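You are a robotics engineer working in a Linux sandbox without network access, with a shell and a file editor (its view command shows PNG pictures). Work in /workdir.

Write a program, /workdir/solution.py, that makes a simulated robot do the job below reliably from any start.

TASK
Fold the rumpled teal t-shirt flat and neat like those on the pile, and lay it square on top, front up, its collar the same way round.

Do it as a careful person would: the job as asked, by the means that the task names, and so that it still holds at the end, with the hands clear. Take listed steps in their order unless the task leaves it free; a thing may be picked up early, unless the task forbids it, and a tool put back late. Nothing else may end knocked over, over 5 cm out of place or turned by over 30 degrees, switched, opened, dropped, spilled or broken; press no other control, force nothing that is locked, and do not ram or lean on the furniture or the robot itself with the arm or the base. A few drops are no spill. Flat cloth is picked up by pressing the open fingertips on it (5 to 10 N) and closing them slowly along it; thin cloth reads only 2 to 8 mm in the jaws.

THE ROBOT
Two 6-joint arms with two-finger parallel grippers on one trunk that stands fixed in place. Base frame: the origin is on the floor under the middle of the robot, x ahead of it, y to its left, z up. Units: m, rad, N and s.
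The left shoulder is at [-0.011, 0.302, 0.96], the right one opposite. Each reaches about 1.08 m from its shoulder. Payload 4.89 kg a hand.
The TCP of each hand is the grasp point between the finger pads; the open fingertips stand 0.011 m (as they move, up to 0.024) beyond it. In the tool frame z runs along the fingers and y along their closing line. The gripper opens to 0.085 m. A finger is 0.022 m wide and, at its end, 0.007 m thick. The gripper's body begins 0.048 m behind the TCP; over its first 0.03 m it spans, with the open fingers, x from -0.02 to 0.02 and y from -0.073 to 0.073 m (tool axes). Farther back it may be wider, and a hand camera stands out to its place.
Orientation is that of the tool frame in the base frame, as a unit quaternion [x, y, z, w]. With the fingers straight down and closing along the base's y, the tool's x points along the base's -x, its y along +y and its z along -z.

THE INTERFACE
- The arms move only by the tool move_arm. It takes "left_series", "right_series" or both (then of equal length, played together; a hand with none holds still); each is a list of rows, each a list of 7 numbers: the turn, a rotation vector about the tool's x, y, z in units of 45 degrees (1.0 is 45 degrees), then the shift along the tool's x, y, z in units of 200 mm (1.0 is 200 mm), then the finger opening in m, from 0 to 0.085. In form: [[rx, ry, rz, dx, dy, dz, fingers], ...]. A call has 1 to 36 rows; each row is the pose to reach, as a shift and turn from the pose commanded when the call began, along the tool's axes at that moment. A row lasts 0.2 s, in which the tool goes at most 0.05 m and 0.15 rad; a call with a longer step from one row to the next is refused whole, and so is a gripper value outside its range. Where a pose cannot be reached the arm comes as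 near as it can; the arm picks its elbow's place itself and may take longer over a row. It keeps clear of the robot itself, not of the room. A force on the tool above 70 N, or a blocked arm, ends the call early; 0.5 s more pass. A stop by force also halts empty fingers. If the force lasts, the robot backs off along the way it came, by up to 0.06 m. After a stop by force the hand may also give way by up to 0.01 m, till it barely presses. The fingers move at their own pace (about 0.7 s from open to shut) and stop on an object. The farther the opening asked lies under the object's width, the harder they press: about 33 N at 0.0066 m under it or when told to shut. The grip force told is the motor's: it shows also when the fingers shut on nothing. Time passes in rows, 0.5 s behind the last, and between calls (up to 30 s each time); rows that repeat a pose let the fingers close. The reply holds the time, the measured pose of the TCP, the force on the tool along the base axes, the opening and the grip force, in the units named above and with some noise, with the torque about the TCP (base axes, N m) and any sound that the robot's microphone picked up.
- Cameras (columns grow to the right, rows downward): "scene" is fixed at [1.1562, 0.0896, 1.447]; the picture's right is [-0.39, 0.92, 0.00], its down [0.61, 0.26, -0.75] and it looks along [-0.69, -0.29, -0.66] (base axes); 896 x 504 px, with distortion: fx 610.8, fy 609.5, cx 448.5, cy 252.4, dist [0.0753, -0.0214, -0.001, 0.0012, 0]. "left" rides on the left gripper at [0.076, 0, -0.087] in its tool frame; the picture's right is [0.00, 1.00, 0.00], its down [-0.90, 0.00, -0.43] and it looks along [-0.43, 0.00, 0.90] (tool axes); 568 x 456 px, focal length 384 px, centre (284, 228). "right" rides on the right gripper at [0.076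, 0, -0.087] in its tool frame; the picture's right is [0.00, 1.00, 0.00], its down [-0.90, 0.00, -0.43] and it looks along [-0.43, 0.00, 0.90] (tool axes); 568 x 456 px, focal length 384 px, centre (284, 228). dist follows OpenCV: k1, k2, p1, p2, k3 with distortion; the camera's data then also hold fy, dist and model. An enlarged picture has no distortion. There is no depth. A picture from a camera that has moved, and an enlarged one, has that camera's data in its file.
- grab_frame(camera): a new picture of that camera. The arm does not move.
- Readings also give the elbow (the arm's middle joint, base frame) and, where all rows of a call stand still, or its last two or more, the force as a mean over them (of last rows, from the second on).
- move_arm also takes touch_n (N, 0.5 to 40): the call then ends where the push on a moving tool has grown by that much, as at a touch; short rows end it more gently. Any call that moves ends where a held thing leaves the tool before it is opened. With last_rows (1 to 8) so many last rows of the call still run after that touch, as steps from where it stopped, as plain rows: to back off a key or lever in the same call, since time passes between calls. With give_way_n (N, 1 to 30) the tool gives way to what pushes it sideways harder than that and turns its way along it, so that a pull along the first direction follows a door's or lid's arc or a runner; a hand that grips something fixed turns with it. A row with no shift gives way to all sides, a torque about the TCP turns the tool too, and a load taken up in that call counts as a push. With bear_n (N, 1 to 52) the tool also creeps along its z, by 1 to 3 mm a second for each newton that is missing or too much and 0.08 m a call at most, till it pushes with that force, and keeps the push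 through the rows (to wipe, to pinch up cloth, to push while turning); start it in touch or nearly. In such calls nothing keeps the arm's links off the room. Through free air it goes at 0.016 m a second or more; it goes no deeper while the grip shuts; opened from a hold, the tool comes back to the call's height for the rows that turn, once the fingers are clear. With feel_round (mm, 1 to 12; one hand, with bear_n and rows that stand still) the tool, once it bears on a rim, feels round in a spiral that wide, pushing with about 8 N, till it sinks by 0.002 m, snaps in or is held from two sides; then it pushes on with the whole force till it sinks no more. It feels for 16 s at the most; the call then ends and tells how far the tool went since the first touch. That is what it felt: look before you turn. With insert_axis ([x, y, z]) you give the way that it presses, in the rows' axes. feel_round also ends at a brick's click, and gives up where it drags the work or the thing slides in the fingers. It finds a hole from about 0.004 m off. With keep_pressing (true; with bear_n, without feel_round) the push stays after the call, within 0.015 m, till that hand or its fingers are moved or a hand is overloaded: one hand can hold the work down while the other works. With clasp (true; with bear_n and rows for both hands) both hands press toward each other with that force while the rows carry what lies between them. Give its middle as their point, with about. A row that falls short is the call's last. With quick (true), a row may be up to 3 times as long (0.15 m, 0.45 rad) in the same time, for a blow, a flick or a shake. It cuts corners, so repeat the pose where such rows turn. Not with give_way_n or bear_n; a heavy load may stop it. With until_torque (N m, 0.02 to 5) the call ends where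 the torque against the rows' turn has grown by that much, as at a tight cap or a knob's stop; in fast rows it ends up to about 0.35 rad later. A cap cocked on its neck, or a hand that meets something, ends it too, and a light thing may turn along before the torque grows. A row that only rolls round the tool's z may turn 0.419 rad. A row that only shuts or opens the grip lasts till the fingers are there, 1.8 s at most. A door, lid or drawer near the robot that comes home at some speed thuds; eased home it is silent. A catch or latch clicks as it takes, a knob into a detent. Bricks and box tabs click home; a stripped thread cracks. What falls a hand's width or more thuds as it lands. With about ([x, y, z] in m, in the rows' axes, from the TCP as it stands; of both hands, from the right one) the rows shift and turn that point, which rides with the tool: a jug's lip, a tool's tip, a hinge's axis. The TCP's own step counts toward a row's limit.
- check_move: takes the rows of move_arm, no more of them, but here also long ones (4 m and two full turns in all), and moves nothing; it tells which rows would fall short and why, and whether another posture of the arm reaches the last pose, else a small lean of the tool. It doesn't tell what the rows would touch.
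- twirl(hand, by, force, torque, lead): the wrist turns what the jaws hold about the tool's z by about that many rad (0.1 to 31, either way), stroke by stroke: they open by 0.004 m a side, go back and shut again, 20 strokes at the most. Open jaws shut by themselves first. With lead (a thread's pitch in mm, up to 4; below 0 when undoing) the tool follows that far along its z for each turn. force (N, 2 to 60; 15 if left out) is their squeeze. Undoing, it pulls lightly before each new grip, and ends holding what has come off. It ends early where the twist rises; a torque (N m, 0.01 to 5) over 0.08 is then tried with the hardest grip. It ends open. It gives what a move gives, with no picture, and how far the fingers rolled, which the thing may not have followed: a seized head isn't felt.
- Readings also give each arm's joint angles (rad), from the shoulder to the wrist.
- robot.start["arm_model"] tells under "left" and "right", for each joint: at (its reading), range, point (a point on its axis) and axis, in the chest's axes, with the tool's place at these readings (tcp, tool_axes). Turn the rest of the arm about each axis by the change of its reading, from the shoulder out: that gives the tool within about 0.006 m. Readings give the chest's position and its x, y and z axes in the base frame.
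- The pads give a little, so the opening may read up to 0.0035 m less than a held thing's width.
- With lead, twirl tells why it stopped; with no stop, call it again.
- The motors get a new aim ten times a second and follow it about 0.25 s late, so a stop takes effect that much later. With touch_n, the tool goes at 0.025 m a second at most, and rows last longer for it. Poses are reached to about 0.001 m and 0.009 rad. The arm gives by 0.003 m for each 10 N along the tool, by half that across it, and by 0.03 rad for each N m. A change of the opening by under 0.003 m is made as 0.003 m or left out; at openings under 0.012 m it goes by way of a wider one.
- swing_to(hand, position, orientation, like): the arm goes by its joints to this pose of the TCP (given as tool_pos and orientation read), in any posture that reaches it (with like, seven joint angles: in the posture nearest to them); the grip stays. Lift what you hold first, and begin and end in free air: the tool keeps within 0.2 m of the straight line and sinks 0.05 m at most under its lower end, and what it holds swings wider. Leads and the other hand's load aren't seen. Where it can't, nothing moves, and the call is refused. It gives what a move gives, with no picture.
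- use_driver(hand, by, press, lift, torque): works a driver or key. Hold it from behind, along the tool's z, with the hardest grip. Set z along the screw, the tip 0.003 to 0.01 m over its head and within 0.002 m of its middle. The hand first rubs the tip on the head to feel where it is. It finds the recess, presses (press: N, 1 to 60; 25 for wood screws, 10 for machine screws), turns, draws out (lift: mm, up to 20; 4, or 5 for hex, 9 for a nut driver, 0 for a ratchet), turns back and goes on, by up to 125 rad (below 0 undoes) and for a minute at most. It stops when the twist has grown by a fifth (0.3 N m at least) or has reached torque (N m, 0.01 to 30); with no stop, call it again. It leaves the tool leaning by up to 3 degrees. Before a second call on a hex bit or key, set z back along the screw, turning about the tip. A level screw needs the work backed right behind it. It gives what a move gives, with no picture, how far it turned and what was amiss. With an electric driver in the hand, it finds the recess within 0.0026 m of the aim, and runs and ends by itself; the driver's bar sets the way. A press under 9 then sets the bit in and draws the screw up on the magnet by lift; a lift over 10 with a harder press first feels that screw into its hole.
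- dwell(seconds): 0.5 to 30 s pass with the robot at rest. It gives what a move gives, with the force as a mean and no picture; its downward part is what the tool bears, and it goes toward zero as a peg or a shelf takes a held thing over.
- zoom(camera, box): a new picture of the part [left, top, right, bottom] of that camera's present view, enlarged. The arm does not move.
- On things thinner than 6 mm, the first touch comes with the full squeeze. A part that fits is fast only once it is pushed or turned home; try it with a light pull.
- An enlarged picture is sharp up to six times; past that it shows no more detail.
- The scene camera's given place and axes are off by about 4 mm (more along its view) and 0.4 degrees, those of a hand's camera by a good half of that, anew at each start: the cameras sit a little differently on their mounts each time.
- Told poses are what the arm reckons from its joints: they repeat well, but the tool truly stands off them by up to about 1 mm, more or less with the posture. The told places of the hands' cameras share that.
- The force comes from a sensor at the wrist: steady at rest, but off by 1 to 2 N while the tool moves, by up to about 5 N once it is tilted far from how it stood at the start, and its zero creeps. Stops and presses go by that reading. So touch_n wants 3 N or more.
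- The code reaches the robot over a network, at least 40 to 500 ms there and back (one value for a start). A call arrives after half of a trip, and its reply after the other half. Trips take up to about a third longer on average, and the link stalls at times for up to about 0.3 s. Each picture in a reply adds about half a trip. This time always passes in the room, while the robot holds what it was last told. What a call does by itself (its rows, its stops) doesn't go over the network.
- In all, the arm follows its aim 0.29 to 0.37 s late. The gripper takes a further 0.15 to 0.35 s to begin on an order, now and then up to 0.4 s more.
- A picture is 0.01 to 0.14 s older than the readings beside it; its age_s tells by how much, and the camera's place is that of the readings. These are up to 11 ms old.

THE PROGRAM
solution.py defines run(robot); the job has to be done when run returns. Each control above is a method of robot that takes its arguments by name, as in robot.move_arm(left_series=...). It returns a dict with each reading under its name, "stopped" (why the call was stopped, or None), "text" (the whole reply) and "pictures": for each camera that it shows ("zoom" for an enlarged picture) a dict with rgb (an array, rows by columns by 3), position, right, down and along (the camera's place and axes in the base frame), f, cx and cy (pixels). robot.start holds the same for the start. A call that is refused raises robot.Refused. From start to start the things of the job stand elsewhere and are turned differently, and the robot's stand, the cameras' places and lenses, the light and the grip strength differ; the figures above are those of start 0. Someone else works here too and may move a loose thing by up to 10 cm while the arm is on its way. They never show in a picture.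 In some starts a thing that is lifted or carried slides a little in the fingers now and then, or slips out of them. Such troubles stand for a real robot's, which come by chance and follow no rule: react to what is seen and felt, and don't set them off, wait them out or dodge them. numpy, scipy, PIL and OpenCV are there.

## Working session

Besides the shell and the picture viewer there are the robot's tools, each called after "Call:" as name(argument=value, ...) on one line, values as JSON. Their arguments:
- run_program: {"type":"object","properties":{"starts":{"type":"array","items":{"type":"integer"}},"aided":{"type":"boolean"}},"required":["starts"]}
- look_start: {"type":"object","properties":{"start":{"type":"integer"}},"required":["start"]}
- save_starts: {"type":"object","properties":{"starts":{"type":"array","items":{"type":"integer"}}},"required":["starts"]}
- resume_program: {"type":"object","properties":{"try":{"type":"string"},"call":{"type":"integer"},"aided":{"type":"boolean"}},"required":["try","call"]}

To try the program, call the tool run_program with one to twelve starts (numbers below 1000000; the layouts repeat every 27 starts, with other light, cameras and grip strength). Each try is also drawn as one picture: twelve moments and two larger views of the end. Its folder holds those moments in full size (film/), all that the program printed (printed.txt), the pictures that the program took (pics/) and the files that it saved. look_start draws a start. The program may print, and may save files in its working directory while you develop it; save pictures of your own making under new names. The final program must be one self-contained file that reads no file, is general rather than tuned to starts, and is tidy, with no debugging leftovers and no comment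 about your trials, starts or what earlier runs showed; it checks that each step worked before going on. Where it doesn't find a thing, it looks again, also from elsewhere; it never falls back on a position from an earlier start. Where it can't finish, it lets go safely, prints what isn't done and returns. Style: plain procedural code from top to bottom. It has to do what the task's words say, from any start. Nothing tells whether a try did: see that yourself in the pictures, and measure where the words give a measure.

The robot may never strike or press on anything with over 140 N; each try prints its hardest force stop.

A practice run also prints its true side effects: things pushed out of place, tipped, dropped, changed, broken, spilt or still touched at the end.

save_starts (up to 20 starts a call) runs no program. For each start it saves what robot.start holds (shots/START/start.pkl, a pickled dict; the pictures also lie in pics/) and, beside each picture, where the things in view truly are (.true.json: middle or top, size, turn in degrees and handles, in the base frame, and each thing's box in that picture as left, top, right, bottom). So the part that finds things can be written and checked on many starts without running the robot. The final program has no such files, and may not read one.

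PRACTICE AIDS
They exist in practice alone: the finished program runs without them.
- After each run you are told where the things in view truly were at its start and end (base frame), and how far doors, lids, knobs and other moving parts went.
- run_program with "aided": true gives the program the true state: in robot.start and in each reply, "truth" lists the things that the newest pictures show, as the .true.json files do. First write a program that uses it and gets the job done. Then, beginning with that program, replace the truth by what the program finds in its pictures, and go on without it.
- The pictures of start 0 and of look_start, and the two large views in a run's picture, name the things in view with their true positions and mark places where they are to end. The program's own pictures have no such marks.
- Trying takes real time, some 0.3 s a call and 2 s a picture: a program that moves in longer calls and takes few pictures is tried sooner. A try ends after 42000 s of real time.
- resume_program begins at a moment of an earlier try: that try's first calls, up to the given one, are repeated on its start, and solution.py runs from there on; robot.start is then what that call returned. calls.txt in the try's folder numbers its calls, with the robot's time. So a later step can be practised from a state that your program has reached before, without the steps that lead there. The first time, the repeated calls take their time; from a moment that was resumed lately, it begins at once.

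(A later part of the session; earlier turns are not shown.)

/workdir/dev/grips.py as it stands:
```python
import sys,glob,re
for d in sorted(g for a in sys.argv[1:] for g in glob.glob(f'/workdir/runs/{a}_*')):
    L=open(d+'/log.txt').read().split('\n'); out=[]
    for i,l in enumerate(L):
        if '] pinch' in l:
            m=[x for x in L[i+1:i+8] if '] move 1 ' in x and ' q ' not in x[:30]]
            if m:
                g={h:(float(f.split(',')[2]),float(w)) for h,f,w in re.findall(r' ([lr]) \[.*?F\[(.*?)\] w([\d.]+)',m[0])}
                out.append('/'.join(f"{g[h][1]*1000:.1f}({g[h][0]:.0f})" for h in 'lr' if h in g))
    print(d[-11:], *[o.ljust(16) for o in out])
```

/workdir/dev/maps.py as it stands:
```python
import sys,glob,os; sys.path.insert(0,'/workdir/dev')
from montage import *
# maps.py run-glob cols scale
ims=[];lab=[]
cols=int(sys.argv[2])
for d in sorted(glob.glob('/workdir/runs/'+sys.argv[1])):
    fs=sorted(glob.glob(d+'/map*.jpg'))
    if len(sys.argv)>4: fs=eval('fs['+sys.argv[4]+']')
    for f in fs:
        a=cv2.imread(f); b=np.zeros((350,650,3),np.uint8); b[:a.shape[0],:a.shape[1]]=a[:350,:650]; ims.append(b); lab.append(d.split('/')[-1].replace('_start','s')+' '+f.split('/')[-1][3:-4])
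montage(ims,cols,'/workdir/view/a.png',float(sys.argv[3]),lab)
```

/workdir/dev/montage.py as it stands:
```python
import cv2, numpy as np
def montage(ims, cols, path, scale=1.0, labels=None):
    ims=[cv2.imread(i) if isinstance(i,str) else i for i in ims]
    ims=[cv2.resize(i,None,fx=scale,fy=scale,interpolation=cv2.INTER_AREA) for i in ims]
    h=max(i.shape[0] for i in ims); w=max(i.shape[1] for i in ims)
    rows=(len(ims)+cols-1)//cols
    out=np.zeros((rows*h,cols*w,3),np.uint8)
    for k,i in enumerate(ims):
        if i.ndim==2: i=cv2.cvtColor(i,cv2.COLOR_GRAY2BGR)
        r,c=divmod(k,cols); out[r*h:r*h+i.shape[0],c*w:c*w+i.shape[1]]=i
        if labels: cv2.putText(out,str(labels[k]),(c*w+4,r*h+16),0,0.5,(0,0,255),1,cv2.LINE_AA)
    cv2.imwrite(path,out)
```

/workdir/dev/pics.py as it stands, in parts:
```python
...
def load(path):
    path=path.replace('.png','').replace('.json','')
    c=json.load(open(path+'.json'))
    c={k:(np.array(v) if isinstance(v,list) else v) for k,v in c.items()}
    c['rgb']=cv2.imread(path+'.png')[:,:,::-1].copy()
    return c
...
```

Call:
run_program(starts=[7,10,2,0,9,4], aided=true)

```text
start 7: the program ran to its end; ended at 60 s after 39 calls; force stops 0; side effects: none; picture: runs/035_start7/film.png
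truly, at the start (base frame, m): rumpled teal t-shirt middle [0.403, -0.271, 0.783], its own corners (two of the hem, then the upper outer ends) [[0.284, -0.215, 0.745], [0.43, -0.27, 0.747], [0.273, -0.34, 0.742], [0.352, -0.183, 0.741]], the middle of its top edge [0.516, -0.357, 0.746], 14% lying open
truly, at the end (base frame, m): rumpled teal t-shirt middle [0.65, -0.191, 0.745], its own corners (two of the hem, then the upper outer ends) [[0.772, 0.228, 0.751], [0.517, -0.129, 0.763], [0.789, -0.544, 0.772], [0.353, -0.069, 0.742]], the middle of its top edge [0.488, -0.409, 0.742], 66% lying open; folded teal t-shirt middle [0.413, 0.486, 0.769], turned -89.0 degrees; folded teal t-shirt middle [0.43, 0.491, 0.749], turned -91.0 degrees

start 10: the program ran to its end; ended at 216 s after 109 calls; force stops 0; side effects: none; picture: runs/035_start10/film.png
truly, at the start (base frame, m): rumpled teal t-shirt middle [0.716, -0.304, 0.783], its own corners (two of the hem, then the upper outer ends) [[0.584, -0.313, 0.745], [0.739, -0.289, 0.747], [0.636, -0.427, 0.742], [0.628, -0.251, 0.741]], the middle of its top edge [0.857, -0.324, 0.746], 14% lying open
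truly, at the end (base frame, m): rumpled teal t-shirt middle [0.698, 0.437, 0.792], its own corners (two of the hem, then the upper outer ends) [[0.842, 0.517, 0.786], [0.851, 0.353, 0.795], [0.79, 0.456, 0.804], [0.792, 0.431, 0.799]], the middle of its top edge [0.871, 0.438, 0.781], 29% lying open; folded teal t-shirt middle [0.714, 0.437, 0.769], turned -88.0 degrees

start 2: the program ran to its end; ended at 224 s after 110 calls; force stops 0; side effects: none; picture: runs/035_start2/film.png
truly, at the start (base frame, m): rumpled teal t-shirt middle [0.654, -0.162, 0.783], its own corners (two of the hem, then the upper outer ends) [[0.523, -0.179, 0.745], [0.676, -0.146, 0.747], [0.582, -0.289, 0.742], [0.563, -0.115, 0.741]], the middle of its top edge [0.796, -0.173, 0.746], 14% lying open
truly, at the end (base frame, m): rumpled teal t-shirt middle [0.646, 0.49, 0.792], its own corners (two of the hem, then the upper outer ends) [[0.795, 0.589, 0.788], [0.818, 0.411, 0.784], [0.739, 0.508, 0.788], [0.73, 0.499, 0.787]], the middle of its top edge [0.813, 0.501, 0.781], 28% lying open; folded teal t-shirt middle [0.666, 0.485, 0.769], turned -88.0 degrees

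start 0: the program ran to its end; ended at 221 s after 104 calls; force stops 0; side effects: none; picture: runs/035_start0/film.png
truly, at the start (base frame, m): rumpled teal t-shirt middle [0.845, -0.211, 0.783], its own corners (two of the hem, then the upper outer ends) [[0.723, -0.163, 0.745], [0.872, -0.208, 0.747], [0.72, -0.288, 0.742], [0.789, -0.126, 0.741]], the middle of its top edge [0.964, -0.29, 0.746], 14% lying open
truly, at the end (base frame, m): rumpled teal t-shirt middle [0.792, 0.494, 0.79], its own corners (two of the hem, then the upper outer ends) [[0.932, 0.582, 0.792], [0.962, 0.373, 0.787], [0.891, 0.491, 0.793], [0.892, 0.543, 0.785]], the middle of its top edge [0.96, 0.494, 0.781], 28% lying open; folded teal t-shirt middle [0.813, 0.479, 0.769], turned -89.0 degrees; folded teal t-shirt middle [0.832, 0.476, 0.749], turned -93.0 degrees

start 9: the program ran to its end; ended at 202 s after 101 calls; force stops 0; side effects: none; picture: runs/035_start9/film.png
truly, at the start (base frame, m): rumpled teal t-shirt middle [0.541, -0.276, 0.783], its own corners (two of the hem, then the upper outer ends) [[0.414, -0.24, 0.745], [0.568, -0.271, 0.747], [0.424, -0.365, 0.742], [0.477, -0.197, 0.741]], the middle of its top edge [0.667, -0.343, 0.746], 14% lying open
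truly, at the end (base frame, m): rumpled teal t-shirt middle [0.488, 0.493, 0.795], its own corners (two of the hem, then the upper outer ends) [[0.605, 0.584, 0.795], [0.633, 0.413, 0.784], [0.56, 0.528, 0.792], [0.566, 0.464, 0.788]], the middle of its top edge [0.676, 0.482, 0.781], 28% lying open; folded teal t-shirt middle [0.513, 0.486, 0.769], turned -89.0 degrees

start 4: the program ran to its end; ended at 198 s after 108 calls; force stops 0; side effects: none; picture: runs/035_start4/film.png
truly, at the start (base frame, m): rumpled teal t-shirt middle [0.655, -0.273, 0.783], its own corners (two of the hem, then the upper outer ends) [[0.524, -0.257, 0.745], [0.681, -0.264, 0.747], [0.553, -0.379, 0.742], [0.579, -0.204, 0.741]], the middle of its top edge [0.79, -0.32, 0.746], 14% lying open
truly, at the end (base frame, m): rumpled teal t-shirt middle [0.612, 0.49, 0.793], its own corners (two of the hem, then the upper outer ends) [[0.746, 0.574, 0.783], [0.768, 0.397, 0.789], [0.708, 0.475, 0.798], [0.697, 0.494, 0.786]], the middle of its top edge [0.783, 0.483, 0.781], 28% lying open; folded teal t-shirt middle [0.615, 0.487, 0.769], turned -87.0 degrees
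```

```bash
cd /workdir; dev/sum 035 'variant|SHORT|STOP|TROUB|MISF|strain|far edge|strip|packet|shift|stacked|back \[|bulges|tucked|hang'; python3 dev/grips.py 035; python3 dev/fin.py 035; cat dev/fin.py
```

```text
--- 035_start0
0.0] variant 5 1799011642.6403775
105.6] far edge 1.556 half .127 bulge .004
122.6] strip [.759 -.124] 1.543 [.683 .273] .86 width .244 taper -.085
141.2] packet [.754 -.291] 1.498 [.341 .27] .88
144.4] shift .32
168.8] hang truth H1 H2 neck y [.077 -.098 -.011] x [.002 . .03] drop .31 [([.58, -.06]), ([.99, .53])]
183.3] stacked [.351 .314] .869127207486772 (([-.186, .163]), [[-140, -139, -141, -144, -147, -148], [140, 142, 147, 154, 159, 164]])
189.3] bulges {1: (.019017418203580078, .11355784792867671), -1: (.002976524196685537, .08961644887177737)} .022
197.4] tucked [.353 .306] .8792880917426695 (([-.186, .165]), [[-140, -139, -141, -144, -147, -148], [140, 142, 146, 150, 154, 158]])
197.4] bulges {1: (.01274933772773601, .12441394272720055), -1: (.0025721319028132184, .08462075051053643)} .022
207.6] tucked [.353 .305] .8830015742475659 (([-.186, .165]), [[-140, -139, -143, -144, -149, -149], [140, 142, 147, 152, 154, 154]])
217.5] back [.798 .486]
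--- 035_start10
0.0] variant 4 1799011642.6231225
105.4] far edge 1.563 half .129 bulge .01
121.4] strip [.741 -.14] 1.571 [.678 .268] .89 width .249 taper -.059
141.6] packet [.739 -.306] 1.54 [.343 .271] .88
144.3] shift .12
166.3] hang truth H1 H2 neck y [.073 -.086 -.018] x [-.002 .021 .026] drop .321 [([.25, .]), ([.81, .63])]
179.8] stacked [.357 .306] .8741914368174396 (([-.182, .176]), [[-133, -139, -143, -147, -151, -152], [136, 136, 144, 148, 151, 153]])
185.2] bulges {1: (.014667449345515837, .09773877937741071), -1: (.013868116253548557, .10772796058039337)} .022
198.2] tucked [.357 .294] .8925146337862467 (([-.182, .175]), [[-133, -139, -142, -147, -148, -147], [136, 136, 140, 144, 144, 143]])
198.2] bulges {1: (.005954423890818988, .06849935537576361), -1: (.009711435750997532, .07887146470733619)} .022
205.4] tucked [.358 .293] .8902642212150428 (([-.182, .175]), [[-133, -139, -143, -147, -147, -146], [135, 136, 140, 143, 143, 143]])
212.7] back [.706 .435]
--- 035_start2
0.0] variant 3 1799011642.4814067
105.1] far edge 1.561 half .125 bulge .004
120.7] strip [.735 -.115] 1.571 [.684 .28] .85 width .25 taper -.099
139.3] packet [.738 -.285] 1.525 [.336 .274] .89
142.4] shift .12
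163.7] hang truth H1 H2 neck y [.105 -.067 -.004] x [-.002 .009 .022] drop .306 [([.1 , .04]), ([.74, .67])]
177.6] stacked [.356 .318] .8548931676203183 (([-.186, .169]), [[-133, -133, -141, -147, -148, -151], [136, 145, 153, 160, 164, 165]])
183.9] bulges {1: (.026287847302101763, .09082756485360591), -1: (.012226785354699066, .09056602463592728)} .022
197.1] tucked [.356 .304] .8816084857543012 (([-.186, .17]), [[-133, -133, -139, -145, -147, -147], [136, 141, 149, 154, 154, 154]])
197.1] bulges {1: (.015285799527947369, .06300328534805603), -1: (.008420394799362158, .07168400746341164)} .022
212.3] tucked [.355 .294] .8957708904855693 (([-.185, .17]), [[-133, -133, -139, -145, -145, -143], [136, 141, 147, 147, 146, 149]])
220.9] back [.657 .485]
--- 035_start4
0.0] variant 1 1799011641.7516356
87.1] far edge 1.578 half .12 bulge .009
101.0] strip [.75 -.111] 1.558 [.674 .278] .85 width .245 taper -.099
117.8] packet [.75 -.274] 1.518 [.351 .277] .86
120.9] shift .08
145.7] hang truth H1 H2 neck y [.074 -.095 -.025] x [-.006 .002 .024] drop .329 [([., .]), ([.68, .66])]
156.9] stacked [.364 .32] .8163118131868135 (([-.174, .187]), [[-132, -131, -138, -146, -157, -161], [133, 135, 143, 150, 158, 159]])
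161.8] bulges {1: (.021661133983142455, .10297387814992005), -1: (.02375696130170815, .12544266925609826)} .022
175.9] tucked [.362 .306] .8429205936518257 (([-.173, .185]), [[-132, -131, -136, -142, -149, -155], [133, 135, 141, 147, 148, 151]])
175.9] bulges {1: (.013769032860232483, .09009972248433845), -1: (.017371237715739507, .12180713241889198)} .022
188.5] tucked [.362 .298] .8580036338017729 (([-.173, .185]), [[-131, -131, -134, -142, -147, -151], [133, 135, 141, 146, 148, 148]])
195.2] back [.622 .483]
--- 035_start7
0.0] variant 2 1799011642.3934474
59.8] TROUBLE the cloth lies out of reach
--- 035_start9
0.0] variant 0 1799011641.3030746
108.2] far edge 1.564 half .116 bulge .015
124.4] strip [.711 -.121] 1.554 [.682 .275] .9 width .255 taper -.027
146.1] packet [.709 -.286] 1.528 [.353 .274] .89
148.9] shift .0
164.2] hang truth H1 H2 neck y [.086 -.068 -.03] x [-.014 -.007 .025] drop .325 [([-., .]), ([.57, .68])]
176.6] stacked [.376 .3] .8782446808510636 (([-.193, .181]), [[-135, -136, -138, -140, -143, -143], [137, 144, 152, 154, 155, 155]])
182.3] bulges {1: (.015370432114146182, .06498653167600983), -1: (.002774070366843212, .08227923043933182)} .022
190.1] tucked [.374 .294] .8885237589550452 (([-.193, .179]), [[-135, -136, -138, -140, -143, -143], [137, 144, 148, 148, 147, 149]])
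190.1] bulges {1: (.008806128299346405, .040308076681887565), -1: (.002806327447719442, .08127806935457503)} .022
198.2] tucked [.376 .293] .8786509427636616 (([-.193, .181]), [[-135, -136, -138, -140, -145, -143], [137, 142, 144, 144, 144, 147]])
/035_start0 1.6(9)/1.3(7)    4.8(4)/3.5(7)    3.8(8)/3.8(8)    4.5(8)/3.2(7)    4.5(7)/3.2(9)    9.0(13)/6.4(11) 
035_start10 1.9(8)/0.0(9)    49.9(0)          3.2(4)/4.0(7)    5.6(9)/7.2(7)    3.2(8)/4.0(7)    4.0(8)/4.5(8)    7.7(12)/7.7(13) 
/035_start2 3.3(9)/2.3(7)    4.3(6)/3.6(7)    3.6(8)/4.0(7)    3.3(5)/3.6(8)    3.6(7)/4.0(8)    8.3(13)/7.9(9)  
/035_start4 2.7(6)/2.7(10)   4.2(5)/4.6(10)   5.3(8)/4.2(8)    3.0(7)/2.7(9)    4.2(8)/3.4(8)    8.0(12)/6.8(9)  
/035_start7 2.0(8)/4.5(2)   
/035_start9 1.5(8)/0.4(10)   50.4(1)          4.0(6)/4.0(8)    3.5(11)/11.7(7)  4.0(8)/4.0(8)    3.3(10)/4.4(6)   7.7(14)/4.8(8)  
import sys,glob; sys.path.insert(0,'/workdir/dev')
from montage import *
top=[];side=[];lab=[]
for d in sorted(glob.glob(f'/workdir/runs/{sys.argv[1]}_*')):
    top.append(cv2.imread(sorted(glob.glob(d+'/pics/*left.png'))[-1])[20:380,134:434]); side.append(cv2.resize(cv2.imread(sorted(glob.glob(d+'/pics/*right.png'))[-1])[190:350,100:440][::-1,::-1],(300,141))); lab.append(d.split('/')[-1])
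montage([np.vstack(p) for p in zip(top,side)],6,'/workdir/view/b.png',1,lab)
```

View /workdir/view/b.png

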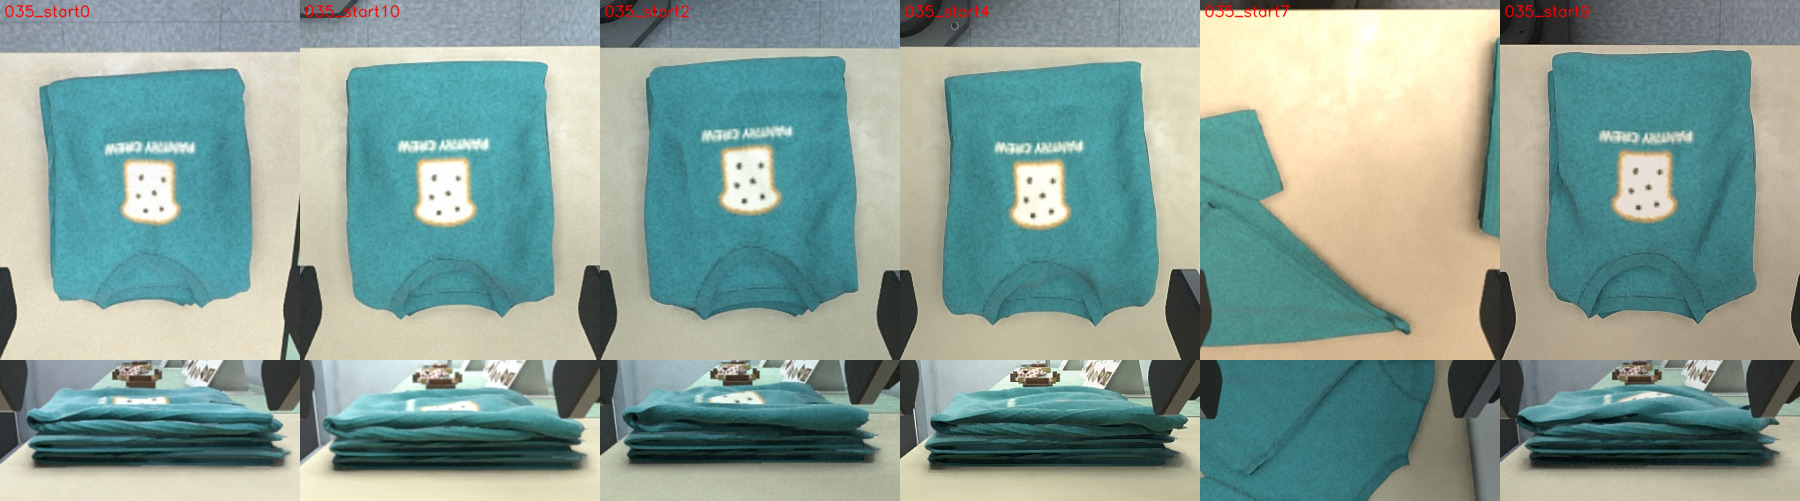

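```bash
cd /workdir && for s in 0 10 2 4 9; do echo "-- $s"; grep truth runs/035_start$s/log.txt | grep -v hang | awk '{printf "%s/%s ", $(NF-1), $NF}'; echo; done; dev/lg 035_start7 30 70 200; dev/lg 035_start9 34 50 200;  python3 dev/maps.py '035_*' 4 0.7 '3:7'
```

```text
-- 0
0.14/0.905 0.14/0.905 0.14/0.905 0.14/0.905 0.14/0.905 0.14/0.905 0.66/0.769 0.8/0.771 0.75/0.765 0.49/0.775 0.25/0.797 0.07/1.199 0.29/0.814 0.28/0.814 
-- 10
0.14/0.905 0.14/0.905 0.14/0.905 0.14/0.905 0.14/0.905 0.14/0.905 0.68/0.771 0.83/0.768 0.74/0.763 0.5/0.768 0.26/0.789 0.07/1.199 0.29/0.817 0.29/0.82 
-- 2
0.14/0.905 0.14/0.905 0.14/0.905 0.14/0.905 0.14/0.905 0.14/0.905 0.69/0.766 0.82/0.783 0.74/0.765 0.49/0.769 0.26/0.795 0.07/1.205 0.28/0.814 0.28/0.823 
-- 4
0.14/0.905 0.14/0.905 0.14/0.905 0.14/0.905 0.14/0.905 0.14/0.905 0.68/0.769 0.82/0.769 0.73/0.769 0.48/0.771 0.26/0.798 0.07/1.194 0.29/0.818 0.28/0.821 
-- 9
0.14/0.906 0.14/0.906 0.14/0.906 0.14/0.906 0.14/0.906 0.14/0.906 0.66/0.779 0.81/0.767 0.73/0.767 0.51/0.773 0.27/0.792 0.08/1.215 0.29/0.822 0.28/0.823 
30.7] move 5 q r [.366 -.275 1.025] ln[-.1 .] off[1 -1 1]6 F[.5, -.3, .1] w.0851 
30.7] truth right [[.284, -.215, .745], [.43, -.27, .747], [.273, -.34, .742], [.352, -.183, .741]] [.516, -.357, .746] .14 .905
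30.7] pinch [.296 -.222 -1.916 -1.916] [.29 -.331 1.628 2.528] .008
34.5] move 13 q r [.291 -.333 .748] ln[-.44 .31] off[1 -1 1]7 F[.8, .4, 3.0] w.04 l [.297 -.222 .745] ln[.01 -.] off[1 0 2]13 F[.1, 1.9, 7.3] w.0409 
38.1] move 1 r [.291 -.333 .749] ln[-.44 .31] off[2 -2 4]3 F[.2, .7, 2.0] w.0045 l [.296 -.223 .746] ln[-. -.01] off[0 -1 4]6 F[-.3, .8, 7.7] w.002 
41.8] move 14 q l [.269 .08 1.33] ln[. .] off[-1 0 0]5 F[.7, .3, -1.4] w.002 r [.27 -.34 1.33] ln[-.28 -.08] off[-1 0 0]6 F[.7, .0, -.9] w.0045 
43.0] move 2 l [.269 .125 1.289] ln[. -.] off[0 0 -1]4 F[.6, .2, -1.1] w.002 r [.268 -.385 1.29] ln[-.33 -.04] off[-1 0 0]7 F[1.0, .4, -.7] w.0045 
44.2] move 2 l [.268 .169 1.289] ln[. -.] off[-1 -1 -1]4 F[.2, -.5, -.9] w.002 r [.268 -.43 1.291] ln[-.35 .] off[-1 0 1]2 F[1.0, .7, -1.1] w.0045 
45.3] move 1 l [.269 .199 1.29] ln[. -.] off[0 -1 0]4 F[-.1, -.8, -1.3] w.002 r [.268 -.46 1.291] ln[-.35 -.1] off[-1 0 1]10 F[1.3, .9, -1.3] w.0045 
46.3] move 1 l [.268 .214 1.29] ln[-.02 .03] off[-1 -1 0]5 F[.2, -1.3, -.7] w.002 r [.268 -.475 1.291] ln[-.36 -.19] off[-1 1 1]7 F[1.5, 1.6, -1.0] w.0045 
47.3] move 1 l [.269 .229 1.289] ln[-.05 .05] off[0 -1 -1]6 F[.4, -2.0, -1.3] w.002 r [.269 -.49 1.291] ln[-.36 -.32] off[0 0 1]9 F[.9, 2.3, -1.1] w.0045 
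52.2] move 20 l [.77 .23 .754] ln[. .] off[-1 0 0]3 F[.8, -1.3, .1] w.002 r [.77 -.492 .757] ln[-. -.41] off[0 -2 3]6 F[-.2, 1.8, .2] w.0045 
53.8] move 1 l [.77 .23 .754] ln[. .] off[0 0 0]3 F[.9, .3, .0] w.0353 r [.77 -.493 .756] ln[-. -.41] off[0 -3 2]7 F[.8, -.4, .0] w.0356 
53.8] === stage 0 {'touched': True, 'trailed': 0}
56.4] move 8 q l [.392 .118 1.299] ln[-.17 .] off[0 0 -1]2 F[.9, .4, -.4] w.0851 r [.392 -.319 1.3] ln[-.17 -.] off[0 -1 0]5 F[.9, -.4, -.4] w.0851 
56.4] truth right [[.772, .228, .751], [.517, -.129, .763], [.789, -.544, .772], [.353, -.069, .742]] [.488, -.409, .742] .66 .788
56.4] look .219 cut .0 2 print 0
56.4] collar [.484 -.42] .78 .0047
59.8] move 5 q l [.5 .52 1.091] ln[-. -.] off[0 0 1]4 F[-.4, .4, -.4] w.0851 
59.8] pinch [.805 -.544 . -.9] .024
59.8] TROUBLE the cloth lies out of reach
34.2] move 5 q r [.423 -.282 1.025] ln[-.1 .] off[0 0 1]4 F[-.1, .1, .7] w.0851 
34.2] truth right [[.414, -.24, .745], [.568, -.271, .747], [.424, -.365, .742], [.477, -.197, .741]] [.667, -.343, .746] .14 .906
34.2] pinch [.427 -.245 -1.843 -1.843] [.436 -.352 1.583 1.583] .0
37.7] move 10 q r [.437 -.352 .747] ln[.01 .18] off[0 -1 3]12 F[-.3, .2, 7.8] w.0407 l [.427 -.246 .745] ln[. -.] off[0 -1 3]4 F[.3, .4, 5.6] w.04 
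39.7] move 1 r [.437 -.352 .748] ln[.01 .18] off[1 -1 4]10 F[.2, .2, 9.9] w.0004 l [.427 -.246 .746] ln[-. -.] off[0 -1 4]4 F[-1.0, .1, 8.2] w.0015 
39.7] pinch [.44 -.349 1.583 1.583] .0
42.9] move 1 r [.437 -.353 .749] ln[.01 .18] off[1 -1 5]14 F[-.4, .1, .9] w.0504 
44.6] move 3 q r [.44 -.349 .746] ln[. .24] off[0 0 2]4 F[-.8, -.9, 6.6] w.0508 
46.7] move 1 r [.441 -.35 .748] ln[. .24] off[1 -1 4]8 F[-1.7, -.3, 12.3] w.002 
```

View /workdir/view/a.png

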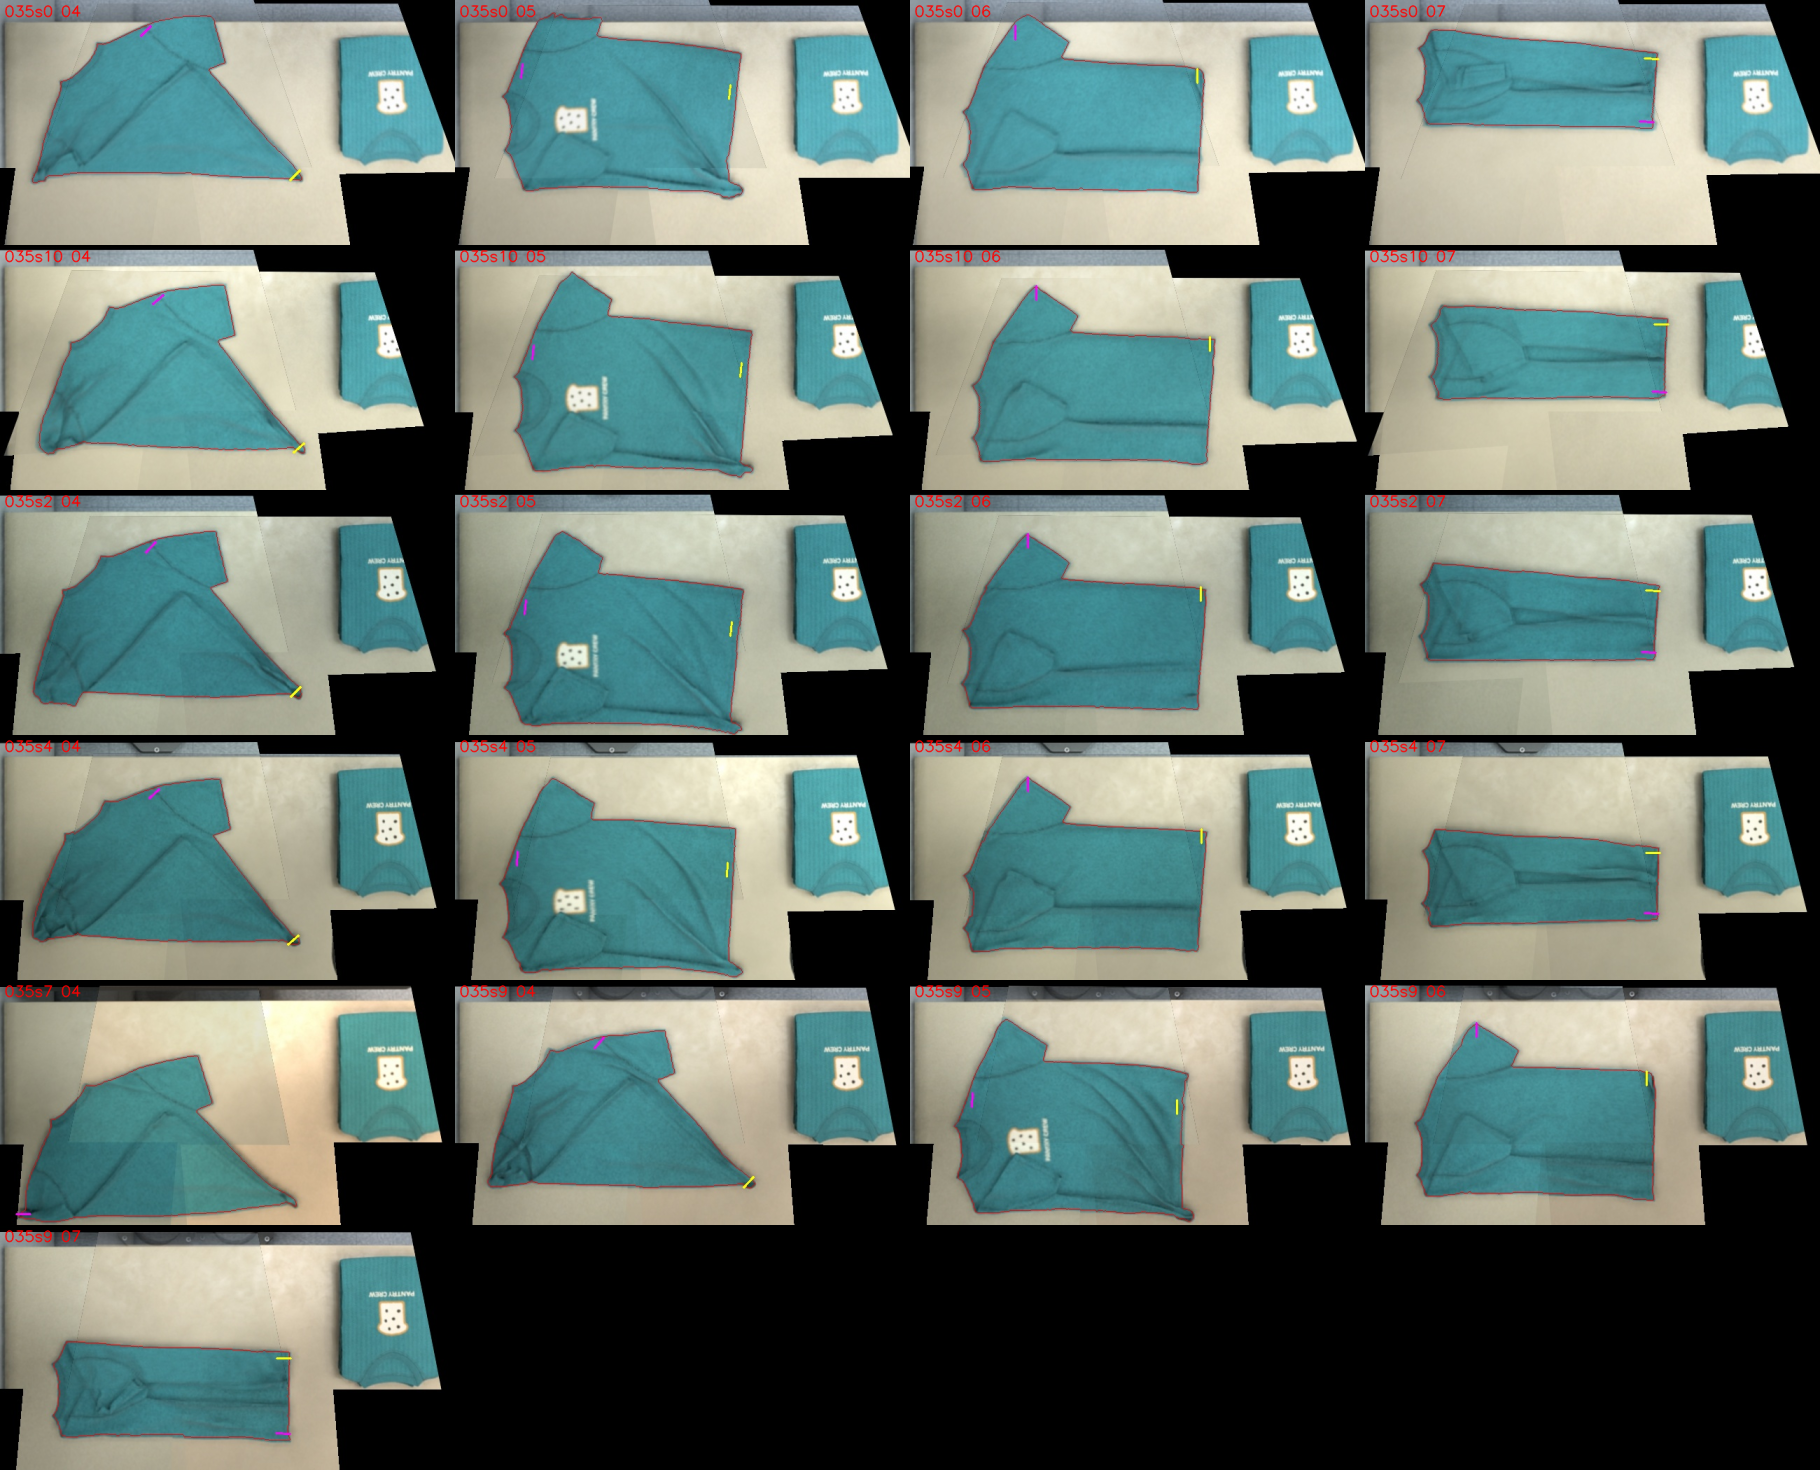

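View /workdir/runs/035_start9/film.png

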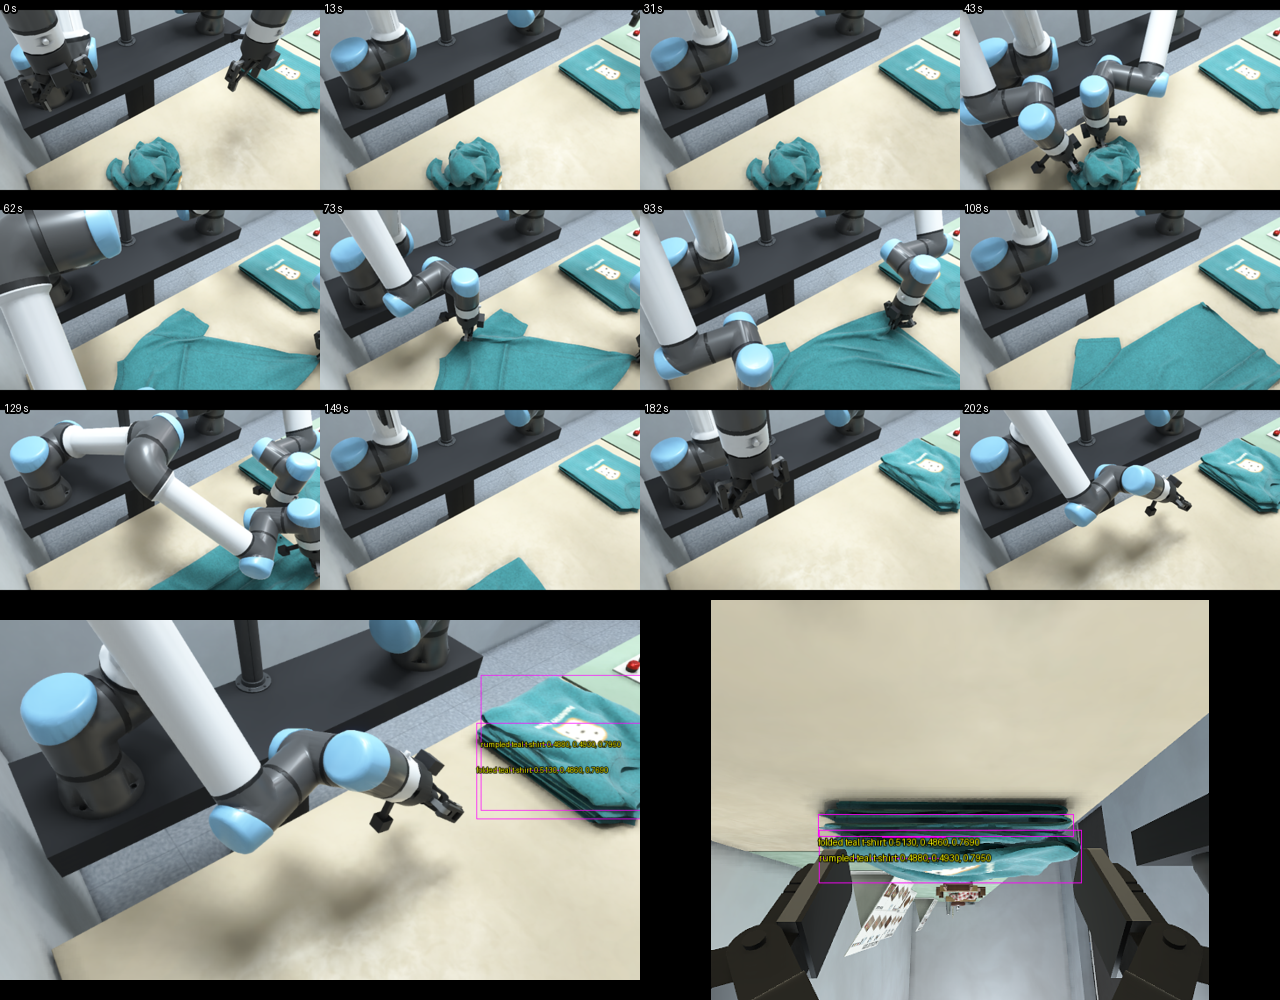

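```bash
cd /workdir && python3 - <<'E'
import json,glob
for f in sorted(glob.glob('shots/*/pics/*scene.true.json'))[:14]:
    d=json.load(open(f)); d=d if isinstance(d,list) else d.get('things',d)
    for t in d:
        if 'shirt' in str(t.get('name')): print(f.split('/')[1], {k:v for k,v in t.items() if k not in ('box','own_corners','neck')})
E
ls runs/035_start9/film runs/035_start9/pics | tail -30
```

```text
0 {'name': 'rumpled teal t-shirt', 'centre': [0.845, -0.211, 0.783], 'corners': [[0.735, -0.31, 0.743], [0.95, -0.306, 0.742], [0.953, -0.18, 0.785], [0.75, -0.095, 0.75]], 'top_z': 0.905, 'lies_open': 0.14}
1 {'name': 'rumpled teal t-shirt', 'centre': [0.752, -0.239, 0.783], 'corners': [[0.609, -0.192, 0.75], [0.712, -0.382, 0.743], [0.891, -0.262, 0.742], [0.825, -0.155, 0.785]], 'top_z': 0.905, 'lies_open': 0.14}
10 {'name': 'rumpled teal t-shirt', 'centre': [0.716, -0.304, 0.783], 'corners': [[0.58, -0.24, 0.75], [0.659, -0.441, 0.743], [0.852, -0.344, 0.742], [0.8, -0.229, 0.785]], 'top_z': 0.905, 'lies_open': 0.14}
11 {'name': 'rumpled teal t-shirt', 'centre': [0.589, -0.329, 0.783], 'corners': [[0.471, -0.235, 0.75], [0.501, -0.449, 0.743], [0.711, -0.4, 0.742], [0.687, -0.276, 0.785]], 'top_z': 0.905, 'lies_open': 0.14}
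12 {'name': 'rumpled teal t-shirt', 'centre': [0.454, -0.183, 0.783], 'corners': [[0.315, -0.124, 0.75], [0.401, -0.322, 0.743], [0.591, -0.219, 0.742], [0.535, -0.106, 0.785]], 'top_z': 0.905, 'lies_open': 0.14}
13 {'name': 'rumpled teal t-shirt', 'centre': [0.543, -0.272, 0.783], 'corners': [[0.406, -0.21, 0.75], [0.488, -0.41, 0.743], [0.679, -0.31, 0.742], [0.625, -0.196, 0.785]], 'top_z': 0.905, 'lies_open': 0.14}
14 {'name': 'rumpled teal t-shirt', 'centre': [0.652, -0.314, 0.783], 'corners': [[0.516, -0.25, 0.75], [0.595, -0.451, 0.743], [0.788, -0.354, 0.742], [0.735, -0.239, 0.785]], 'top_z': 0.905, 'lies_open': 0.14}
15 {'name': 'rumpled teal t-shirt', 'centre': [0.525, -0.324, 0.783], 'corners': [[0.395, -0.248, 0.75], [0.456, -0.455, 0.743], [0.657, -0.375, 0.742], [0.614, -0.256, 0.785]], 'top_z': 0.905, 'lies_open': 0.14}
16 {'name': 'rumpled teal t-shirt', 'centre': [0.564, -0.337, 0.783], 'corners': [[0.425, -0.278, 0.75], [0.511, -0.476, 0.743], [0.701, -0.373, 0.742], [0.644, -0.26, 0.785]], 'top_z': 0.905, 'lies_open': 0.14}
17 {'name': 'rumpled teal t-shirt', 'centre': [0.626, -0.193, 0.783], 'corners': [[0.484, -0.144, 0.75], [0.583, -0.335, 0.743], [0.765, -0.218, 0.742], [0.701, -0.11, 0.785]], 'top_z': 0.905, 'lies_open': 0.14}
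18 {'name': 'rumpled teal t-shirt', 'centre': [0.803, -0.201, 0.783], 'corners': [[0.7, -0.09, 0.75], [0.698, -0.306, 0.743], [0.913, -0.289, 0.742], [0.908, -0.163, 0.785]], 'top_z': 0.905, 'lies_open': 0.14}
19 {'name': 'rumpled teal t-shirt', 'centre': [0.475, -0.305, 0.783], 'corners': [[0.361, -0.207, 0.75], [0.383, -0.421, 0.743], [0.595, -0.38, 0.742], [0.576, -0.255, 0.785]], 'top_z': 0.905, 'lies_open': 0.14}
2 {'name': 'rumpled teal t-shirt', 'centre': [0.654, -0.162, 0.783], 'corners': [[0.514, -0.107, 0.75], [0.606, -0.302, 0.743], [0.792, -0.193, 0.742], [0.733, -0.082, 0.785]], 'top_z': 0.905, 'lies_open': 0.14}
20 {'name': 'rumpled teal t-shirt', 'centre': [0.579, -0.282, 0.783], 'corners': [[0.453, -0.2, 0.75], [0.503, -0.41, 0.743], [0.707, -0.341, 0.742], [0.672, -0.22, 0.785]], 'top_z': 0.905, 'lies_open': 0.14}
062_right.json
062_right.png
073_left.json
073_left.png
075_right.json
075_right.png
084_left.json
084_left.png
085_right.json
085_right.png
094_left.json
094_left.png
095_right.json
095_right.png
098_left.json
098_left.png
104_left.json
104_left.png
105_right.json
105_right.png
112_left.json
112_left.png
114_right.json
114_right.png
120_left.json
120_left.png
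125_left.json
125_left.png
127_right.json
127_right.png
```

```bash
cd /workdir && python3 - <<'E'
import json,glob
for f in sorted(glob.glob('shots/*/pics/*.true.json')):
    d=json.load(open(f)); d=d if isinstance(d,list) else d.get('things',d)
    for t in d:
        if 'folded' in str(t.get('name')): print(f.split('/')[1], f.split('/')[-1][4:9], {k:v for k,v in t.items() if k not in ('name',)})
E
```

```text
(no output)
```

```bash
cd /workdir && ls shots/*/pics | head -20; grep -l folded -r shots/*/pics/*.json start0 runs/*/log.txt runs/*/printed.txt 2>/dev/null | head; grep -h -o "{'name': 'folded[^}]*}" -r runs/*/log.txt runs/*/printed.txt 2>/dev/null | sort | uniq | head -20; grep -h "0.372" -r runs/00*/printed.txt runs/00*/log.txt | grep -i fold | head -5 | cut -c1-600
```

```text
shots/0/pics:
000_left.json
000_left.png
000_left.true.json
000_right.json
000_right.png
000_right.true.json
000_scene.json
000_scene.png
000_scene.true.json

shots/1/pics:
000_left.json
000_left.png
000_left.true.json
000_right.json
000_right.png
000_right.true.json
000_scene.json
000_scene.png
runs/004_start3/printed.txt
{'name': 'folded teal t-shirt', 'centre': [0.513, 0.386, 0.769], 'size': [0.286, 0.372, 0.02], 'yaw': -89.0, 'tilt': 0, 'foot_top_z': [0.76, 0.779]}
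{'name': 'folded teal t-shirt', 'centre': [0.531, 0.391, 0.749], 'size': [0.286, 0.372, 0.02], 'yaw': -91.0, 'tilt': 0, 'foot_top_z': [0.736, 0.762]}
  snap left real 5.3 [{'name': 'rumpled teal t-shirt', 'centre': [0.492, -0.201, 1.205], 'corners': [[0.441, -0.129, 1.014], [0.373, -0.267, 1.105], [0.576, -0.251, 1.07], [0.578, -0.115, 1.09]], 'top_z': 1.414, 'own_corners': [[0.444, -0.284, 1.053], [0.494, -0.166, 1.184], [0.563, -0.255, 1.061], [0.404, -0.189, 0.984]], 'lies_open': 0.09, 'neck': [0.578, -0.115, 1.09]}, {'name': 'folded teal t-shirt', 'centre': [0.513, 0.386, 0.769], 'size': [0.286, 0.372, 0.02], 'yaw': -89.0, 'tilt': 0, 'foot_top_z': [0.76, 0.779]}, {'name': 'folded teal t-shirt', 'centre': [0.531, 0.391, 0.749], 'size': [
  snap scene real 8.9 [{'name': 'rumpled teal t-shirt', 'centre': [0.493, -0.195, 1.204], 'corners': [[0.375, -0.254, 1.096], [0.575, -0.239, 1.068], [0.583, -0.111, 1.092], [0.463, -0.1, 1.026]], 'top_z': 1.414, 'own_corners': [[0.444, -0.271, 1.049], [0.494, -0.159, 1.185], [0.562, -0.242, 1.058], [0.416, -0.179, 0.983]], 'lies_open': 0.08, 'neck': [0.575, -0.104, 1.093]}, {'name': 'folded teal t-shirt', 'centre': [0.513, 0.386, 0.769], 'size': [0.286, 0.372, 0.02], 'yaw': -89.0, 'tilt': 0, 'foot_top_z': [0.76, 0.779]}, {'name': 'folded teal t-shirt', 'centre': [0.531, 0.391, 0.749], 'size':
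  snap left real 5.2 [{'name': 'rumpled teal t-shirt', 'centre': [0.492, -0.194, 1.204], 'corners': [[0.444, -0.113, 1.017], [0.376, -0.256, 1.101], [0.584, -0.228, 1.07], [0.573, -0.102, 1.093]], 'top_z': 1.414, 'own_corners': [[0.443, -0.271, 1.049], [0.494, -0.159, 1.185], [0.563, -0.239, 1.058], [0.408, -0.172, 0.984]], 'lies_open': 0.09, 'neck': [0.573, -0.102, 1.093]}, {'name': 'folded teal t-shirt', 'centre': [0.513, 0.386, 0.769], 'size': [0.286, 0.372, 0.02], 'yaw': -89.0, 'tilt': 0, 'foot_top_z': [0.76, 0.779]}, {'name': 'folded teal t-shirt', 'centre': [0.531, 0.391, 0.749], 'size':
```

```bash
cd /workdir && python3 - <<'E'
import cv2,glob,numpy as np
a=cv2.imread(sorted(glob.glob('runs/035_start9/pics/02*left.png'))[0]); b=cv2.imread('runs/035_start9/pics/127_right.png')[::-1,::-1]
c=cv2.imread('runs/035_start9/pics/125_left.png')
cv2.imwrite('view/a.png',np.hstack([cv2.resize(a[20:380,134:434],None,fx=2.2,fy=2.2,interpolation=cv2.INTER_CUBIC),cv2.resize(b[20:380,134:474],None,fx=2.2,fy=2.2,interpolation=cv2.INTER_CUBIC)]))
E
grep -h '] pile' runs/035_*/log.txt
```

```text
[   22   30.1] pile [0.807 0.487] 0.018 [0.35  0.278]
[  974  144.4] pile [0.808 0.486] 0.015 [0.352 0.278]
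[  984  154.4] pile [0.815 0.167] 0.022 [0.353 0.29 ]
[   20   28.8] pile [0.71  0.437] 0.015 [0.351 0.276]
[ 1083  144.3] pile [0.709 0.437] 0.016 [0.349 0.277]
[ 1091  152.6] pile [0.715 0.307] 0.04 [0.35  0.276]
[   23   29.6] pile [0.662 0.486] 0.014 [0.352 0.278]
[ 1075  142.4] pile [0.662 0.486] 0.015 [0.352 0.278]
[ 1082  150.8] pile [0.668 0.355] 0.035 [0.353 0.278]
[   18   22.6] pile [0.612 0.487] 0.017 [0.349 0.274]
[  882  120.9] pile [0.612 0.487] 0.018 [0.348 0.274]
[  889  129.3] pile [0.62  0.396] 0.049 [0.348 0.275]
[   20   26.0] pile [0.41  0.489] 0.012 [0.352 0.276]
[   21   28.8] pile [0.51  0.487] 0.015 [0.356 0.281]
[ 1115  148.9] pile [0.512 0.488] 0.008 [0.358 0.28 ]
```

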